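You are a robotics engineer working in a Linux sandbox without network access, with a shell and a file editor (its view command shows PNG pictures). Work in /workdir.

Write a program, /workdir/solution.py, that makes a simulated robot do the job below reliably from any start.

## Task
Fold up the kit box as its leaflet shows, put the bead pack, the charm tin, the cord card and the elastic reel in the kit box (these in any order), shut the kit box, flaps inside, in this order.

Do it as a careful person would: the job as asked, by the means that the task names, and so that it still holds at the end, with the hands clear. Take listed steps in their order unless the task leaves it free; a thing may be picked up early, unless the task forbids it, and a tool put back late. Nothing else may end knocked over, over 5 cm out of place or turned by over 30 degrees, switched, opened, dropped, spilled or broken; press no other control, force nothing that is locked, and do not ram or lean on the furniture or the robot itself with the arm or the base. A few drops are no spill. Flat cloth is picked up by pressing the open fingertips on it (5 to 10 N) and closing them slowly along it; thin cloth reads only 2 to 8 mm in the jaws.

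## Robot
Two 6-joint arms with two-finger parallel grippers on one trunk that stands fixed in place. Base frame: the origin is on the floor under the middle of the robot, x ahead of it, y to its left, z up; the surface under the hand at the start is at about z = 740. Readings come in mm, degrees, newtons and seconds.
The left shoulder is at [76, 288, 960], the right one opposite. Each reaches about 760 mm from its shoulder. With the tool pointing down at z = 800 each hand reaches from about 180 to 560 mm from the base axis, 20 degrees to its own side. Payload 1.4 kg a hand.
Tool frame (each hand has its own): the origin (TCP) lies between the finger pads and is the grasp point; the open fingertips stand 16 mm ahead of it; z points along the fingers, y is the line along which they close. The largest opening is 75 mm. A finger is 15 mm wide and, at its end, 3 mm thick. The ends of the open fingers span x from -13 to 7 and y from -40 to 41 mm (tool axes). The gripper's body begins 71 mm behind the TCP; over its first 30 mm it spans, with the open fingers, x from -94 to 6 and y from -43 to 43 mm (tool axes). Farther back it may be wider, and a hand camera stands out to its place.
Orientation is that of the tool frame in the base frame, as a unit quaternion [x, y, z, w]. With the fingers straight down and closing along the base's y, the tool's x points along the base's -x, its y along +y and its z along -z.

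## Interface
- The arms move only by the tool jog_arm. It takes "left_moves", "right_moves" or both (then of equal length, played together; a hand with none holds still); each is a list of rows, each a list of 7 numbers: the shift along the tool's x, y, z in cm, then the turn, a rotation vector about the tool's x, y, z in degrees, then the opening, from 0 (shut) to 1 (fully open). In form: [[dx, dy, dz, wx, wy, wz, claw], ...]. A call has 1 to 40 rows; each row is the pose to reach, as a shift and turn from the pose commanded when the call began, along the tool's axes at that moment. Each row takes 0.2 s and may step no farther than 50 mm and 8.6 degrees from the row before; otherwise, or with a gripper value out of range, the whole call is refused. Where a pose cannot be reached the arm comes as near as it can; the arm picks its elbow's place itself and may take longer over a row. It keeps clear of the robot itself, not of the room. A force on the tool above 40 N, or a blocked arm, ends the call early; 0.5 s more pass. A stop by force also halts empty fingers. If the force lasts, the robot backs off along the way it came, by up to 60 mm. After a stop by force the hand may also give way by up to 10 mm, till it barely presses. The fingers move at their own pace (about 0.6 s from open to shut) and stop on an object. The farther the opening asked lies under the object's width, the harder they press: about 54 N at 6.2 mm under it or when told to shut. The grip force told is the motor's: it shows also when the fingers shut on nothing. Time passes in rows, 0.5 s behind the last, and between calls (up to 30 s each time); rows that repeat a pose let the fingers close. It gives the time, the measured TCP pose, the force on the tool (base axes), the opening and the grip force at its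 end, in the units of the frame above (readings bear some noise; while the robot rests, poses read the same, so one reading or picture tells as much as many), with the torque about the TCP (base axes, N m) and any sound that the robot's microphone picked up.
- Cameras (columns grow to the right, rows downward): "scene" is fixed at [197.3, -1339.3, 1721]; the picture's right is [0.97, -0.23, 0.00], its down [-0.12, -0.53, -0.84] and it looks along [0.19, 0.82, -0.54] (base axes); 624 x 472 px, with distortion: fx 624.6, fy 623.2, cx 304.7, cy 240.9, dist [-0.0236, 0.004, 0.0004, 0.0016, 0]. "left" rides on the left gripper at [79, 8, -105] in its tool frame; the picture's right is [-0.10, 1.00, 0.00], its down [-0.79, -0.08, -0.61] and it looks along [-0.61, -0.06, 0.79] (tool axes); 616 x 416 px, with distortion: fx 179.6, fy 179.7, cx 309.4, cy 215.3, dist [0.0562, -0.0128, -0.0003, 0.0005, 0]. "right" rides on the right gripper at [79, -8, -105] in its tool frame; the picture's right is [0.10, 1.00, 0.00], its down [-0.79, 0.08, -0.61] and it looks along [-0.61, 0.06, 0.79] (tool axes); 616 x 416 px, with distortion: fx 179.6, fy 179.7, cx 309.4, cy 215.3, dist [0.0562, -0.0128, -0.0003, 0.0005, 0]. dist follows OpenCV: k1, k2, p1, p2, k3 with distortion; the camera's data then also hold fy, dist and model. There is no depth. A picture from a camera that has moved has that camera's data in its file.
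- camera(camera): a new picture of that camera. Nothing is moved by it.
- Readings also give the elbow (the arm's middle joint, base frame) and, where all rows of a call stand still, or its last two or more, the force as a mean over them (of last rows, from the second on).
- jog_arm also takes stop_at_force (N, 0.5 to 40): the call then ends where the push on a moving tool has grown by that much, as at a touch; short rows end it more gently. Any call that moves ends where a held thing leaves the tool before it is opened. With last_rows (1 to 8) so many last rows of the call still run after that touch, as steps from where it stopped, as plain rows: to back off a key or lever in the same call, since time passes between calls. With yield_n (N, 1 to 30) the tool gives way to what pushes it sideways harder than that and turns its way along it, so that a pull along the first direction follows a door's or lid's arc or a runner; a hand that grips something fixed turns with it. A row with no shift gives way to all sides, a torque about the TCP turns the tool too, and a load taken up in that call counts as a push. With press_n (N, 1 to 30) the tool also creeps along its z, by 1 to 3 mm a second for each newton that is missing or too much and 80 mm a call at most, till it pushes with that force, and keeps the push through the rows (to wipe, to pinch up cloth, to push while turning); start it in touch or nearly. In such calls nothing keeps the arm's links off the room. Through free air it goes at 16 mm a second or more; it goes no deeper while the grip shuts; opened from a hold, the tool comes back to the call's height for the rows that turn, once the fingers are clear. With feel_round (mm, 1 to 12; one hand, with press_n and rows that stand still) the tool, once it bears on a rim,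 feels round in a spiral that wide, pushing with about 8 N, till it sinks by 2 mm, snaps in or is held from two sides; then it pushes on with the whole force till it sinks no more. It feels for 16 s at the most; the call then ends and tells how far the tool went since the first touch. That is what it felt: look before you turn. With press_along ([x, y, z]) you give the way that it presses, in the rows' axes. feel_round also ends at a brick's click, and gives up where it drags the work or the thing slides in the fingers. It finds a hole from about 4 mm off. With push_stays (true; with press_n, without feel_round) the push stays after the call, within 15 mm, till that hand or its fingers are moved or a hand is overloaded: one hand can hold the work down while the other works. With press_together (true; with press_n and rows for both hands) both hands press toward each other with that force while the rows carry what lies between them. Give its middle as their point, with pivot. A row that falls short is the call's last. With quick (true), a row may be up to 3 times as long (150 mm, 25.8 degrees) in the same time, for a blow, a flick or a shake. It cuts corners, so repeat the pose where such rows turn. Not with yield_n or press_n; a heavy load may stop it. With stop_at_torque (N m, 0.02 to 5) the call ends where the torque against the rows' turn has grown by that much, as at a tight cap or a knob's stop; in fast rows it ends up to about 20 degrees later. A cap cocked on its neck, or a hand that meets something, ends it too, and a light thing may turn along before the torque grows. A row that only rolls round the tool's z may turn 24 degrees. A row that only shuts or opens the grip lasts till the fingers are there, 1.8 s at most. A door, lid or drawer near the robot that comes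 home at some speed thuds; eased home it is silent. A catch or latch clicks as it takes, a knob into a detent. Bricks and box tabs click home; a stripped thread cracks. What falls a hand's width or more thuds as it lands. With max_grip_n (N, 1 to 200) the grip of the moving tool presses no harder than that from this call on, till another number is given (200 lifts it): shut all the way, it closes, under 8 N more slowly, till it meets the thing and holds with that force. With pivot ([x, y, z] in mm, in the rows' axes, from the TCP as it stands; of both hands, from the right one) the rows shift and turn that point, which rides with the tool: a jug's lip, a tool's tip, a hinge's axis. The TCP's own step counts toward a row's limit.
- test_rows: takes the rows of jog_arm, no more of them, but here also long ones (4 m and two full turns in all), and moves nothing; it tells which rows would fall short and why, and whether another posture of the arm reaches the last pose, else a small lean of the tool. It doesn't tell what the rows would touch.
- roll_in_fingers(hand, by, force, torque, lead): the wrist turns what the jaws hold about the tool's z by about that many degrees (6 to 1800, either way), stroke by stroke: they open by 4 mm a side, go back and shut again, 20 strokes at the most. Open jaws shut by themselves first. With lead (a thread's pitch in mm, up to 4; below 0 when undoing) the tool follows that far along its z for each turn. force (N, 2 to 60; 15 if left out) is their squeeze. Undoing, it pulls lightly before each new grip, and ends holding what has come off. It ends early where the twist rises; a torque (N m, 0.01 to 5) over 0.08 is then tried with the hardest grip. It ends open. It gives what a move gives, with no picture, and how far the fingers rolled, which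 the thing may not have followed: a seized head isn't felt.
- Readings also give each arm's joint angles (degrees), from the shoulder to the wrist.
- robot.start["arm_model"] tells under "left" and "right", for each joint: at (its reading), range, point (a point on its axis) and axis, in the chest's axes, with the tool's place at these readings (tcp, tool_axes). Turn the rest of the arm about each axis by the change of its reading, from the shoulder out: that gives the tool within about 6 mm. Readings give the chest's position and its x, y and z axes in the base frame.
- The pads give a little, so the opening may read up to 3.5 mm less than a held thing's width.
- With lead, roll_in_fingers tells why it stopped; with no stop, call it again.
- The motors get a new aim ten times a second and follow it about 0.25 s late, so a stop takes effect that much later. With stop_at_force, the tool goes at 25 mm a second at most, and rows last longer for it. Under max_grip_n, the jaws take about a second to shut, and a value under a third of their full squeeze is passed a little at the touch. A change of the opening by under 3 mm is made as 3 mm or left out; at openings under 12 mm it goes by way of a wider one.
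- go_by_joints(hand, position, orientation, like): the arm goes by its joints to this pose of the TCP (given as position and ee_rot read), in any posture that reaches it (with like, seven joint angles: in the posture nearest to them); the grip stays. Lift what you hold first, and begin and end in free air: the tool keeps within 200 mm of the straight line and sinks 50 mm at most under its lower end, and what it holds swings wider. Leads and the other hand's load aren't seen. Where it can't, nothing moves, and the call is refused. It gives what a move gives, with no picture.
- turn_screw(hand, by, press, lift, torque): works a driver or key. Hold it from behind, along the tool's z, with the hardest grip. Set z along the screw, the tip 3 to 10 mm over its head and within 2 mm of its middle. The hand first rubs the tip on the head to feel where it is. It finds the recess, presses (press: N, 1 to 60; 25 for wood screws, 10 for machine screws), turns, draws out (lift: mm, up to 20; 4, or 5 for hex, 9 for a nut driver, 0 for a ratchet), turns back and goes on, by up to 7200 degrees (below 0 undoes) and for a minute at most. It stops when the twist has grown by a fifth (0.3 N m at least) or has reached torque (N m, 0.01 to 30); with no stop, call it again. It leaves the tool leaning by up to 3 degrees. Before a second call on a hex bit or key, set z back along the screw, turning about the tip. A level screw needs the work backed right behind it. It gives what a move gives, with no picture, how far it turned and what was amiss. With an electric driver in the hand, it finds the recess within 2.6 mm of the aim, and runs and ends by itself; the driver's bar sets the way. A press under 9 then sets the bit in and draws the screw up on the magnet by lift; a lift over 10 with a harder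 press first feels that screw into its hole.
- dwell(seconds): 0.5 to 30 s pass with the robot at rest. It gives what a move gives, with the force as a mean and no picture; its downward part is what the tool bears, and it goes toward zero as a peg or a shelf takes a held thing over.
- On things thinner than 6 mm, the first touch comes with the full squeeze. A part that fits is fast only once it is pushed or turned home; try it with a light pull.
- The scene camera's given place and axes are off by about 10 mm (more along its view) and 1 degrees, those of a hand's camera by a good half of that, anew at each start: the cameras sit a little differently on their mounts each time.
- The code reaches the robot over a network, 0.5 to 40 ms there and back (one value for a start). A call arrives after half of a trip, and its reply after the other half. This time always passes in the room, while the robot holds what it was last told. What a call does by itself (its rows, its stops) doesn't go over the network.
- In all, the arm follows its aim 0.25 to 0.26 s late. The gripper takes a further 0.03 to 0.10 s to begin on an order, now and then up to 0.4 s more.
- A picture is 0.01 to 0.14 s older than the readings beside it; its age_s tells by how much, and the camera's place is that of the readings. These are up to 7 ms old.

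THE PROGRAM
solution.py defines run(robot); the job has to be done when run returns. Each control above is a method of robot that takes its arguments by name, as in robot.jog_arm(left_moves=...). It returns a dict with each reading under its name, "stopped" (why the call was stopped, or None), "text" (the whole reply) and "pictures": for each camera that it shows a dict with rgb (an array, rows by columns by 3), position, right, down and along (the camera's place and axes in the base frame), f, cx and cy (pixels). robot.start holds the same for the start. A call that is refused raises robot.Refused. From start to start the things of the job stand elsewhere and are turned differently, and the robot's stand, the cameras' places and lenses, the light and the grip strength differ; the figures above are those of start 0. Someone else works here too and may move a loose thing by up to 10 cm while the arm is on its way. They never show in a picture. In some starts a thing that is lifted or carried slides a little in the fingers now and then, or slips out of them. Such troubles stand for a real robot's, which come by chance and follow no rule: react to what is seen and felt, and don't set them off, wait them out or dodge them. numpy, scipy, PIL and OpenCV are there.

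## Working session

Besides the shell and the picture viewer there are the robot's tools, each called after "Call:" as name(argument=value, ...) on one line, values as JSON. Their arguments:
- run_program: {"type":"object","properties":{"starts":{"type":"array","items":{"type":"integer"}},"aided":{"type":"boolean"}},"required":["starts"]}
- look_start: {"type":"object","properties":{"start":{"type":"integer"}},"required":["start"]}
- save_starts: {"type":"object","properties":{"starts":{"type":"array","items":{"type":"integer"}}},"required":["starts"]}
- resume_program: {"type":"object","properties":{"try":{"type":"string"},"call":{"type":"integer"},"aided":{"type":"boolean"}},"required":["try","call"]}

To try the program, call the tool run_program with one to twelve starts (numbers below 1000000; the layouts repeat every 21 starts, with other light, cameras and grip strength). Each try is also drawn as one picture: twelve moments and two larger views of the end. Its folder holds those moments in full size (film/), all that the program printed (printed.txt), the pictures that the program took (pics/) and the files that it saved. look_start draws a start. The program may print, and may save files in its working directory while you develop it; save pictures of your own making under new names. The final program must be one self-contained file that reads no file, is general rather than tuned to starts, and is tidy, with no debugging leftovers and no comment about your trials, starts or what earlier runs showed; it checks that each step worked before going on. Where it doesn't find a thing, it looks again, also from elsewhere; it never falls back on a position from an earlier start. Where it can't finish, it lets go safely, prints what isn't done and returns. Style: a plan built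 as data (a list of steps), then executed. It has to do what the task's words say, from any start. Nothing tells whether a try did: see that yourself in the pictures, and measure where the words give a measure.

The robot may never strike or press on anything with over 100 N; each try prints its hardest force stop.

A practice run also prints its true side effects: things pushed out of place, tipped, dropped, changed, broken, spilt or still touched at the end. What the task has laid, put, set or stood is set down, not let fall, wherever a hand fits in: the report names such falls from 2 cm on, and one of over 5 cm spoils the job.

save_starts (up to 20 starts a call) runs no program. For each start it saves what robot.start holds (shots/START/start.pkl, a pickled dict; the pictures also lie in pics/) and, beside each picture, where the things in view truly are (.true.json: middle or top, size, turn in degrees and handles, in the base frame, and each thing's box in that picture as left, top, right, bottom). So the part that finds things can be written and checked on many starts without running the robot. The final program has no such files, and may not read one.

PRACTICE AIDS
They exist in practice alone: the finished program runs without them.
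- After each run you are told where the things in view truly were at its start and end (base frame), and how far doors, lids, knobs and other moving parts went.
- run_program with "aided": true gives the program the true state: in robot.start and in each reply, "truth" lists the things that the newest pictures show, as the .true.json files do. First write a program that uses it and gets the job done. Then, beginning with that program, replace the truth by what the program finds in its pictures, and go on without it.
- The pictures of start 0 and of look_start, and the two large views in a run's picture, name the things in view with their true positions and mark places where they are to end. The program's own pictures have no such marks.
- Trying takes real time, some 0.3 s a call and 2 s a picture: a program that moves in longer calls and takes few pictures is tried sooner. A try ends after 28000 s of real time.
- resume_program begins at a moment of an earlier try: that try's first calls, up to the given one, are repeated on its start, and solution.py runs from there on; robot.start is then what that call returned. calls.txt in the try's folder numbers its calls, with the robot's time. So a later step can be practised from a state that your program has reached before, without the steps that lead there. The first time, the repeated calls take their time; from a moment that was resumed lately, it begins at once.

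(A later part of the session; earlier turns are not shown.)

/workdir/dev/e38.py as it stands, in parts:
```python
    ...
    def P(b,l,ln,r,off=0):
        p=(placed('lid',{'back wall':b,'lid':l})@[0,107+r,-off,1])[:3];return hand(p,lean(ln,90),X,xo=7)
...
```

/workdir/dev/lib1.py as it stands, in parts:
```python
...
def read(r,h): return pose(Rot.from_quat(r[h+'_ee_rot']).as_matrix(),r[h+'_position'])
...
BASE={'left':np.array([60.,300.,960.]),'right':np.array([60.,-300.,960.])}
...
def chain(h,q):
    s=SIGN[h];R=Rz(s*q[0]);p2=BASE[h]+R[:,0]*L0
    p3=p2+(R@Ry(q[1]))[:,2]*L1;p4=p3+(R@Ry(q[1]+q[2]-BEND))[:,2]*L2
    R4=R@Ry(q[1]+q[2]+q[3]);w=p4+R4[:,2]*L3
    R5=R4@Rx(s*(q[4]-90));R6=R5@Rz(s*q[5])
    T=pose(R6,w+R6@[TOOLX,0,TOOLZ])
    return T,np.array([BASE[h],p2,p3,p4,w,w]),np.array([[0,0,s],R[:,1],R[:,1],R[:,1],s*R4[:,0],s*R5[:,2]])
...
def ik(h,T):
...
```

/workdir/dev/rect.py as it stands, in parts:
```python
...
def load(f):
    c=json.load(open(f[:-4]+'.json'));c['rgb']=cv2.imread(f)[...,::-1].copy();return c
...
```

View /workdir/v/a.png

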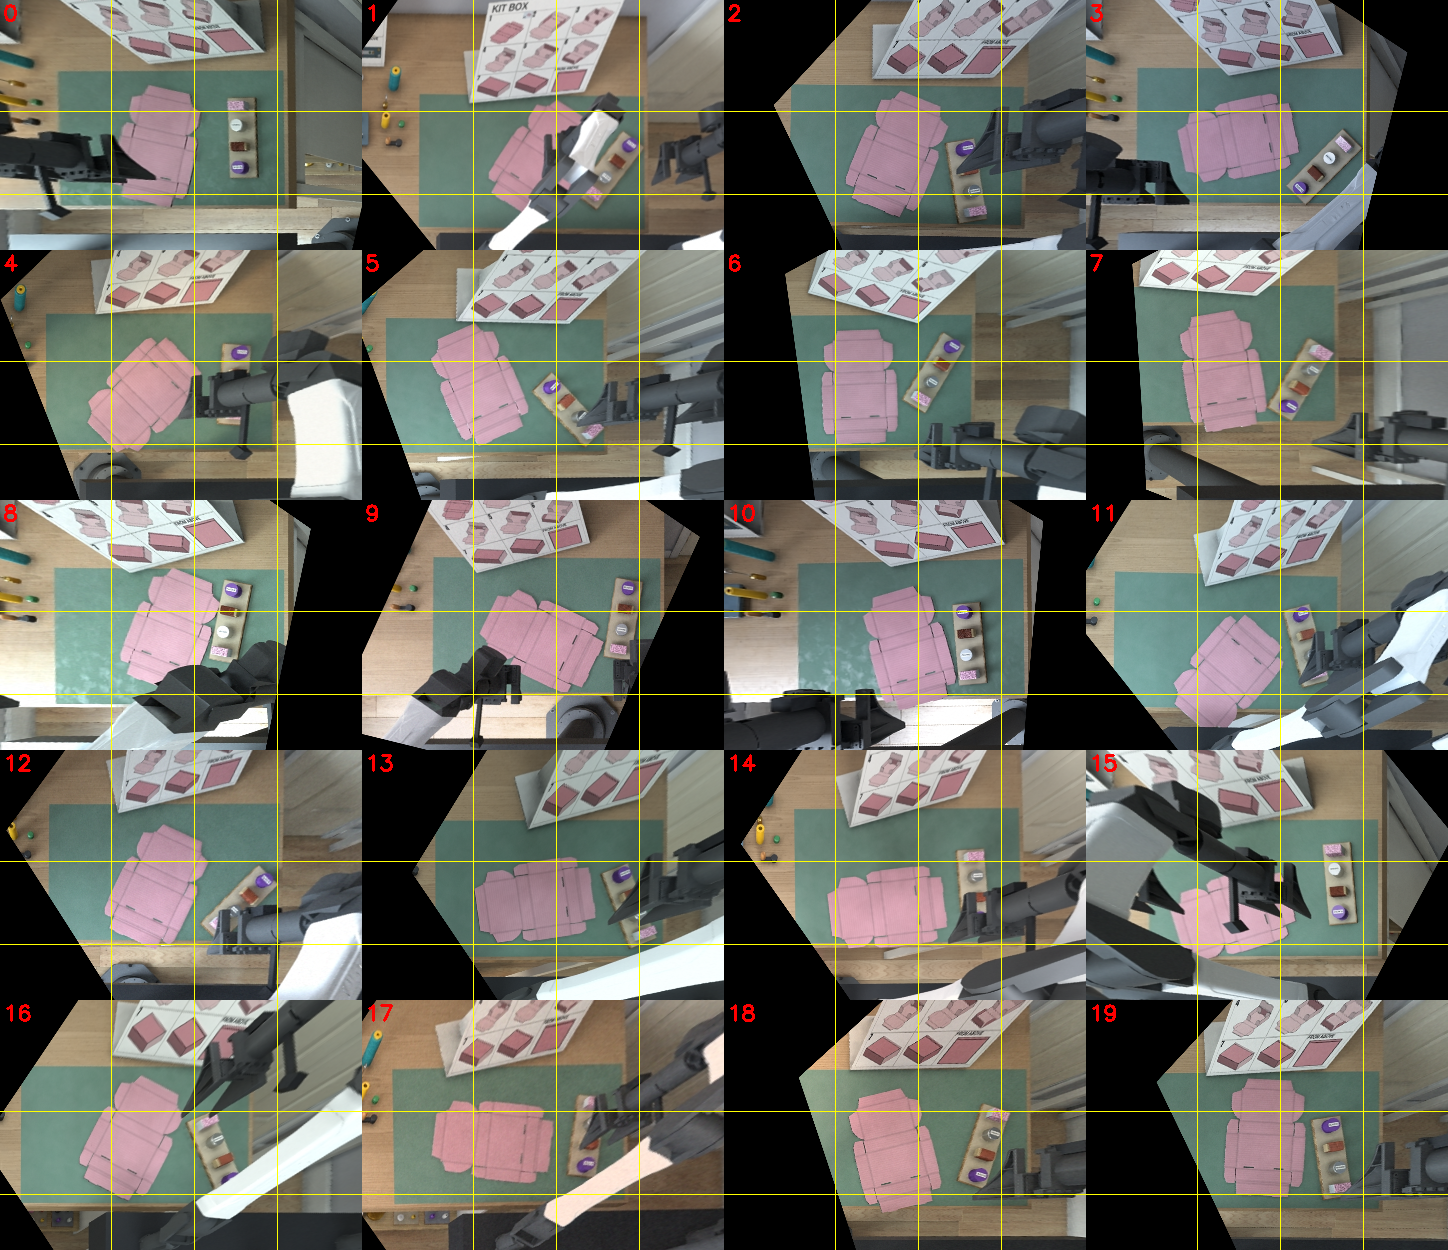

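```bash
cd /workdir
python3 - <<'E'
import sys;sys.path.insert(0,'dev')
from lib1 import *
np.set_printoptions(precision=2)
L=pickle.load(open('dev/cal19.pkl','rb'))
for h in BASE:
    prev=None
    for e in L:
        if e['h']!=h: continue
        qc=ik(h,e['cmd']);q=ik(h,read(e['r'],h));T0,P,A=chain(h,q)
        com=[(P[1]+P[2])/2,(P[2]+P[3])/2,P[4]+T0[:3,2]*40];ms=[1.2,1.0,1.3]
        tau=np.array([sum(np.cross(c-P[j],[0,0,-m*9.8e-3])@A[j] for k,(c,m) in enumerate(zip(com,ms)) if k+1>=min(j,3)) for j in range(6)])
        print(h[0],'e',qc-q,'dq',None if prev is None else (qc-prev).round(),'tau',tau[1:5]);prev=qc
print(L[0]['r']['text'])
E
cat runs/043*/pics/355_right.json | head -c 900; ls runs/043*/
```

```text
l e [ 0.25  0.41  0.07 -0.56  0.47  0.2 ] dq None tau [6.78 4.28 0.67 0.04]
l e [-0.13  0.9  -0.61  0.28 -0.38  0.28] dq [ -5.  27. -47.  46. -20.  24.] tau [9.74 4.33 0.05 0.21]
l e [ 0.26 -0.42 -0.27  0.    0.65 -0.24] dq [ 22. -10.  12. -23.  44. -17.] tau [ 9.31  4.74  0.53 -0.15]
l e [-0.02  0.86 -0.62  0.4  -0.47 -0.24] dq [-27.  15. -21.  11. -46.  -6.] tau [10.63  4.76  0.41  0.22]
l e [ 0.32  0.39  0.61 -0.04  0.64 -0.41] dq [ 10.   3.  -7.  31.  12. -25.] tau [10.34  4.19 -0.22  0.13]
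l e [ 0.09 -0.76  0.15 -0.29  0.64  0.5 ] dq [ -6. -18.  36. -48.  -4.  65.] tau [9.09 4.4  0.46 0.16]
l e [-0.15  0.48 -0.44  0.21 -0.52 -0.35] dq [-12.  34. -57.  46. -14. -13.] tau [11.48  4.35 -0.08  0.27]
l e [ 0.17 -0.89  0.22 -0.23 -0.71 -0.82] dq [  2.  -7.  16. -14.  -3. -36.] tau [11.2   4.36  0.04  0.28]
l e [ 0.28 -0.83  0.8  -0.94  0.56  0.5 ] dq [ 18. -49.  68. -47.  33.  16.] tau [6.64 4.45 0.7  0.02]
l e [ 0.19  0.68 -0.46  0.41  0.55  0.17] dq [  4.  16. -18.  15.  22.  10.] tau [ 8.2   4.24  0.42 -0.16]
l e [-0.13 -0.02  0.53 -0.45 -0.42  0.51] dq [ -7.  -3.  19. -33. -39.  26.] tau [7.57 3.83 0.79 0.14]
l e [ 0.26 -0.15 -0.49  0.53  0.49 -0.38] dq [  9.  -0. -13.  18.   6. -61.] tau [8.07 4.35 0.69 0.11]
l e [-0.17  0.71 -0.67  0.72  0.35  0.37] dq [-4.  1.  1.  2. 22. 63.] tau [ 7.95  4.19  0.62 -0.06]
l e [ 0.14 -0.83  0.27  0.23 -0.33 -0.39] dq [ 12.  -7.   3.  -9.  -7. -90.] tau [ 7.69  4.57  0.87 -0.01]
r e [ 0.12  0.4   0.05 -0.42 -0.61 -0.54] dq None tau [10.7   4.91  0.65  0.11]
r e [ 0.3   0.34  0.08 -0.41  0.5  -0.44] dq [  4.   5. -15.  -0.  15. -18.] tau [11.49  5.28  0.87 -0.  ]
r e [-0.3  -0.89  0.18 -0.11 -0.58  0.18] dq [ -8. -12.  33.  -5.  -1. 122.] tau [ 9.68  4.37  0.49 -0.01]
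r e [-0.15  0.8  -0.76  0.35 -0.52 -0.26] dq [ -3.  28. -53.  25. -18. -39.] tau [12.08  4.95  0.51  0.14]
r e [ 0.2  -1.35  1.56 -1.57  0.32  0.1 ] dq [  1. -24.  36. -19.  28.   2.] tau [10.67  4.94  0.65 -0.08]
r e [ 0.23 -0.12 -0.93  0.7  -0.27 -0.57] dq [  5.  -2.  -0.   7. -19. -33.] tau [10.32  4.89  0.58  0.07]
r e [-0.05  1.34 -1.4   0.85  0.43  0.43] dq [-10.   8.  -6.  -0.  11.  43.] tau [10.85  4.84  0.56 -0.01]
r e [ 0.19 -0.37 -0.32 -0.53 -0.52 -0.16] dq [ 19.  -2.   6. -15.  -1. -49.] tau [10.91  4.94  0.76 -0.02]
r e [ 0.08 -1.14  0.77  0.23 -0.41  0.71] dq [-21.  -5.  15.  10. -19.  56.] tau [9.81 4.22 0.33 0.14]
r e [ 0.24 -0.65  0.24 -0.72  0.76  0.47] dq [ 18. -10.  23. -31.  23.  22.] tau [ 8.61  4.07  0.73 -0.04]
r e [-0.04 -0.75 -0.35  0.22 -0.34 -0.24] dq [-11. -12.   2.  16. -15. -16.] tau [7.6  4.33 0.59 0.07]
r e [-0.15  1.22 -1.33  0.63 -0.69 -0.31] dq [-10.  29. -37.   6. -15. -38.] tau [10.69  4.7   0.64  0.18]
r e [ 0.16 -1.37  1.16 -1.02  0.74 -0.47] dq [ 30. -13.  12.   2.  42. -71.] tau [ 9.78  4.67  0.59 -0.14]
r e [-0.06  0.72 -0.38  0.03 -0.37  0.46] dq [ -4.  15. -34.  22.  -7. 106.] tau [11.24  5.    0.56 -0.09]
{"position": [312.2, 4.4, 883.5], "right": [-0.1635, 0.958, 0.2357], "down": [0.538, -0.1137, 0.8352], "along": [0.8269, 0.2633, -0.4969], "f": 179.6, "cx": 309.4, "cy": 215.3, "fy": 179.7, "dist": [0.0562, -0.0128, -0.0003, 0.0005, 0], "model": "radial", "age_s": 0.127}calls.txt
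film
film.png
pics
printed.txt
solution.py
state.pklTraceback (most recent call last):
  File "<stdin>", line 13, in <module>
KeyError: 'text'
```

```bash
cd /workdir; python3 - <<'E'
import pickle,json,numpy as np,cv2
np.set_printoptions(precision=2,suppress=True,linewidth=200)
r=pickle.load(open('shots/3/start.pkl','rb'));print([k for k in r]);print({k:v for k,v in r['pictures']['left'].items() if k!='rgb'})
ims=[]
for s in range(20):
    r=pickle.load(open(f'shots/{s}/start.pkl','rb'));o=f'{s:2d} {np.round(r["chest position"])} L{np.round(r["left_position"])} R{np.round(r["right_position"])}'
    for c in('left','right','scene'):
        im=r['pictures'][c]['rgb'].astype('f4');f=cv2.GaussianBlur(im,(0,0),1.5)+4;a=np.log(f[...,0]/f[...,1]);b=np.log(f[...,2]/f[...,1]);v=f.mean(2)
        g=(a<-.15)&(b<.12)&(v>40);p=(a>.2)&(b>-.02)&(b<a)&(v>70)
        o+=f' | {a[g].mean():.2f} {b[g].mean():.2f} {v[g].mean():.0f}, {np.median(a[p]):.2f} {np.median(b[p]):.2f} {np.median(v[p]):.0f}'
    print(o)
    if s in(1,7,8,10,13,17): ims.append(np.hstack([r['pictures'][c]['rgb'] for c in('left','right')]))
im=np.vstack([np.hstack(ims[i:i+2]) for i in(0,2,4)]);cv2.imwrite('v/a.png',cv2.resize(im[...,::-1],None,fx=.65,fy=.65,interpolation=cv2.INTER_AREA))
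E
```

```text
['stopped', 'text', 'clock', 'left_position', 'left_ee_rot', 'left_wrist_force', 'left_torque', 'left_finger_gap', 'left_grasp_force', 'left_joint angles', 'left_elbow', 'right_position', 'right_ee_rot', 'right_wrist_force', 'right_torque', 'right_finger_gap', 'right_grasp_force', 'right_joint angles', 'right_elbow', 'chest position', 'chest axes', 'pictures', 'arm_model']
{'position': array([ 178.1,  101.4, 1114.2]), 'right': array([ 0.1 ,  0.99, -0.  ]), 'down': array([ 0.78, -0.08,  0.62]), 'along': array([ 0.62, -0.06, -0.78]), 'f': 179.6, 'cx': 309.4, 'cy': 215.3, 'fy': 179.7, 'dist': array([ 0.06, -0.01, -0.  ,  0.  ,  0.  ]), 'model': 'radial', 'age_s': 0.036}
 0 [  0.   0. 960.] L[324.  75. 954.] R[ 314. -235. 1023.] | -0.21 -0.11 104, 0.28 0.06 154 | -0.20 -0.14 102, 0.27 0.03 155 | -0.27 -0.09 101, 0.21 0.07 145
 1 [  0.  -0. 960.] L[324.  87. 953.] R[ 304. -251.  952.] | -0.26 -0.05 107, 0.24 0.12 164 | -0.23 -0.07 97, 0.25 0.10 162 | -0.21 -0.08 112, 0.28 0.08 163
 2 [  0.   0. 960.] L[305. 138. 995.] R[ 342. -195.  953.] | -0.23 -0.07 118, 0.25 0.09 182 | -0.22 -0.09 121, 0.26 0.08 203 | -0.27 -0.05 106, 0.23 0.13 152
 3 [  0.  -0. 960.] L[ 259.   93. 1010.] R[ 306. -544.  955.] | -0.26 -0.03 120, 0.24 0.13 170 | -0.25 -0.02 104, 0.24 0.14 151 | -0.29 -0.00 103, 0.21 0.17 151
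 4 [  0.  -0. 960.] L[355. 172. 954.] R[ 257. -469.  991.] | -0.23 -0.09 155, 0.21 0.08 225 | -0.21 -0.12 126, 0.23 0.04 197 | -0.22 -0.15 120, 0.26 0.03 179
 5 [ -0.  -0. 960.] L[314. 110. 954.] R[ 309. -131.  981.] | -0.28 -0.06 148, 0.21 0.10 204 | -0.27 -0.06 128, 0.22 0.11 193 | -0.27 -0.07 129, 0.23 0.10 182
 6 [ -0.   0. 960.] L[ 295.  158. 1006.] R[ 294. -158.  981.] | -0.28 -0.06 122, 0.21 0.11 176 | -0.26 0.00 114, 0.21 0.10 193 | -0.26 -0.02 96, 0.23 0.08 156
 7 [  0.  -0. 960.] L[353. 173. 953.] R[ 316. -105.  953.] | -0.22 -0.08 138, 0.25 0.08 189 | -0.21 -0.10 124, 0.27 0.06 179 | -0.24 -0.09 118, 0.24 0.08 167
 8 [ -0.   0. 960.] L[ 306.  136. 1014.] R[ 305. -544.  955.] | -0.26 -0.09 151, 0.21 0.07 211 | -0.22 -0.13 124, 0.25 0.04 191 | -0.27 -0.08 146, 0.22 0.06 175
 9 [  0.   0. 960.] L[323.  78. 955.] R[ 340. -286.  992.] | -0.28 -0.02 141, 0.21 0.14 197 | -0.27 -0.03 123, 0.22 0.13 179 | -0.22 -0.06 115, 0.27 0.11 174
10 [ -0.  -0. 960.] L[ 265.   61. 1005.] R[ 317. -233. 1026.] | -0.23 -0.05 111, 0.25 0.11 160 | -0.28 -0.02 119, 0.20 0.15 175 | -0.25 -0.03 108, 0.23 0.14 171
11 [ -0.  -0. 960.] L[ 253.   99. 1017.] R[ 304. -136.  980.] | -0.26 -0.06 127, 0.22 0.10 173 | -0.27 -0.07 117, 0.22 0.10 168 | -0.28 -0.02 128, 0.23 0.11 136
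12 [ -0.   0. 960.] L[259.  85. 987.] R[ 331. -217.  952.] | -0.29 -0.03 127, 0.20 0.13 174 | -0.27 0.01 97, 0.23 0.10 123 | -0.26 -0.06 121, 0.22 0.12 185
13 [  0.  -0. 960.] L[272.  36. 955.] R[ 293. -263.  953.] | -0.25 -0.07 108, 0.24 0.10 159 | -0.19 -0.14 131, 0.30 0.03 194 | -0.28 -0.09 98, 0.22 0.09 144
14 [ -0.  -0. 960.] L[270.  39. 979.] R[ 312. -243.  985.] | -0.22 -0.08 139, 0.27 0.08 214 | -0.28 -0.04 109, 0.21 0.13 170 | -0.22 -0.09 121, 0.27 0.08 185
15 [  0.  -0. 960.] L[319. 104. 954.] R[ 310. -243.  953.] | -0.28 -0.05 150, 0.26 0.07 152 | -0.23 -0.09 147, 0.23 0.08 225 | -0.26 -0.09 123, 0.21 0.08 196
16 [ -0.  -0. 960.] L[372. 266. 953.] R[324. -77. 954.] | -0.26 -0.08 141, 0.23 0.08 197 | -0.25 -0.09 142, 0.24 0.07 212 | -0.25 -0.10 131, 0.23 0.06 180
17 [  0.   0. 960.] L[312. 115. 954.] R[ 269. -452.  993.] | -0.28 -0.06 123, 0.20 0.10 183 | -0.26 -0.07 99, 0.22 0.10 158 | -0.18 -0.11 120, 0.33 0.03 165
18 [  0.   0. 960.] L[273.  30. 954.] R[ 318. -234.  999.] | -0.21 -0.12 119, 0.27 0.04 174 | -0.22 -0.11 121, 0.25 0.06 184 | -0.19 -0.15 116, 0.29 0.03 168
19 [  0.  -0. 960.] L[ 269.   53. 1004.] R[ 316. -236.  953.] | -0.26 -0.03 102, 0.24 0.07 147 | -0.28 -0.09 115, 0.21 0.08 175 | -0.26 -0.10 105, 0.24 0.07 153
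```

View /workdir/v/a.png

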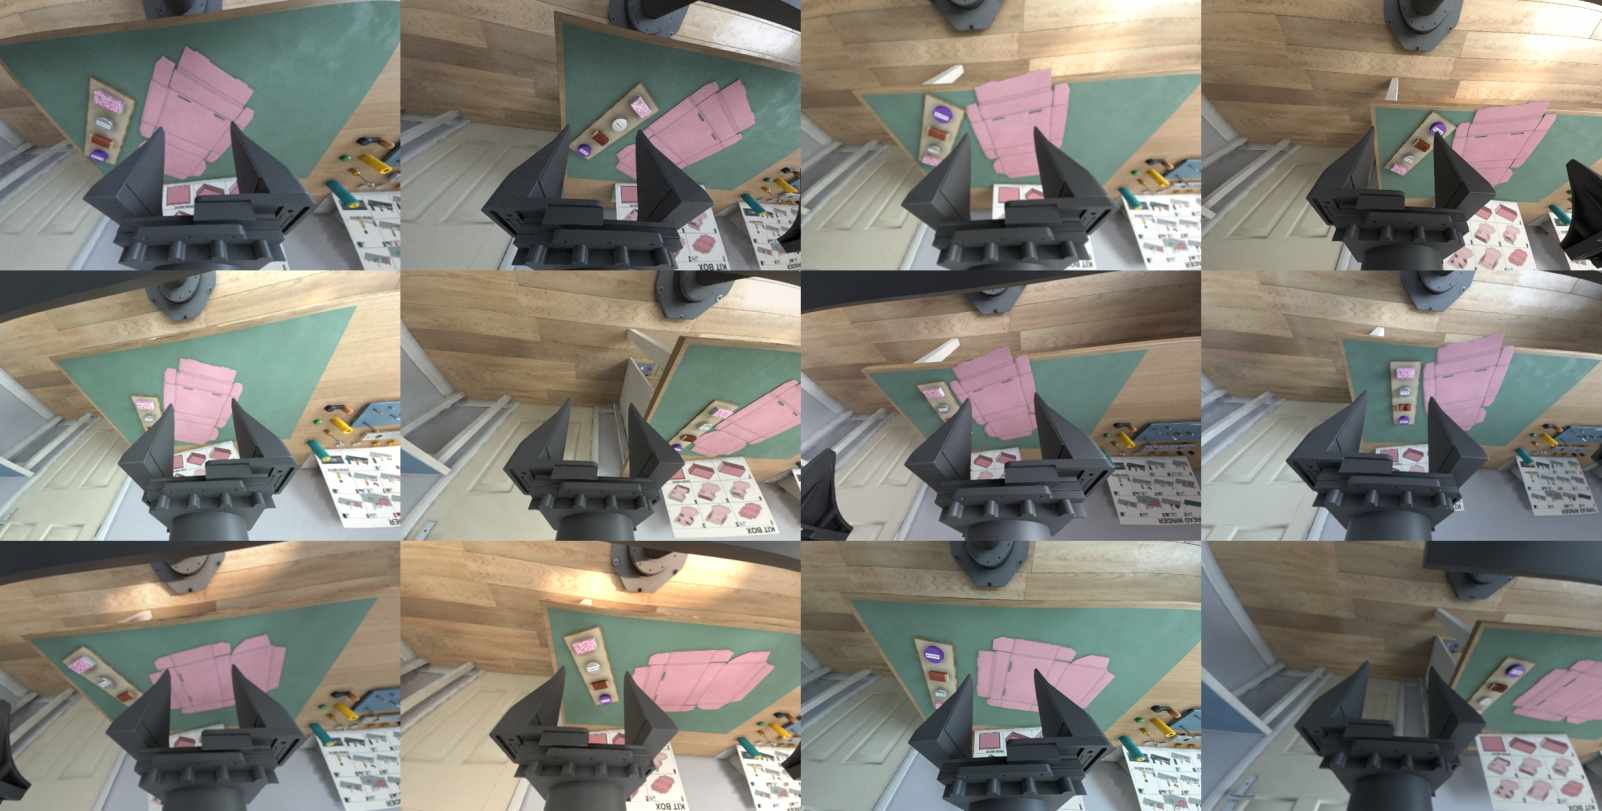

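```bash
cd /workdir; ls dev; wc -l dev/*.py | tail -70
```

```text
ba.py
body.py
body2.py
cal19.pkl
cal19b.pkl
dry.py
e1.py
e10.py
e11.py
e12.py
e13.py
e14.py
e15.py
e16.py
e17.py
e18.py
e19.py
e2.py
e20.py
e21.py
e22.py
e23.py
e24.py
e25.py
e26.py
e27.py
e28.py
e29.py
e3.py
e30.py
e31.py
e32.py
e33.py
e34.py
e35.py
e36.py
e37.py
e38.py
e39.py
e4.py
e5.py
e6.py
e7.py
e8.py
e9.py
flat.py
kin.py
last.sh
lay.py
lib0.py
lib1.py
mk.py
model.py
mont.py
ops.py
rect.py
rig2.py
rig3.py
t.py
template.png
top.py
    59 dev/ba.py
    22 dev/body.py
    17 dev/body2.py
    19 dev/dry.py
    21 dev/e1.py
    11 dev/e10.py
    17 dev/e11.py
    23 dev/e12.py
    37 dev/e13.py
    20 dev/e14.py
    25 dev/e15.py
    24 dev/e16.py
    19 dev/e17.py
    16 dev/e18.py
    29 dev/e19.py
    21 dev/e2.py
    12 dev/e20.py
    23 dev/e21.py
    12 dev/e22.py
     9 dev/e23.py
     9 dev/e24.py
    14 dev/e25.py
    20 dev/e26.py
    10 dev/e27.py
    15 dev/e28.py
    16 dev/e29.py
    15 dev/e3.py
    17 dev/e30.py
    20 dev/e31.py
    46 dev/e32.py
    36 dev/e33.py
    23 dev/e34.py
    41 dev/e35.py
    36 dev/e36.py
    32 dev/e37.py
    31 dev/e38.py
    22 dev/e39.py
    14 dev/e4.py
    17 dev/e5.py
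    23 dev/e6.py
    18 dev/e7.py
    25 dev/e8.py
    24 dev/e9.py
    49 dev/flat.py
    29 dev/kin.py
    27 dev/lay.py
    42 dev/lib0.py
    71 dev/lib1.py
     9 dev/mk.py
    45 dev/model.py
    16 dev/mont.py
   115 dev/ops.py
    18 dev/rect.py
    95 dev/rig2.py
    42 dev/rig3.py
    39 dev/t.py
    12 dev/top.py
  1569 total
```

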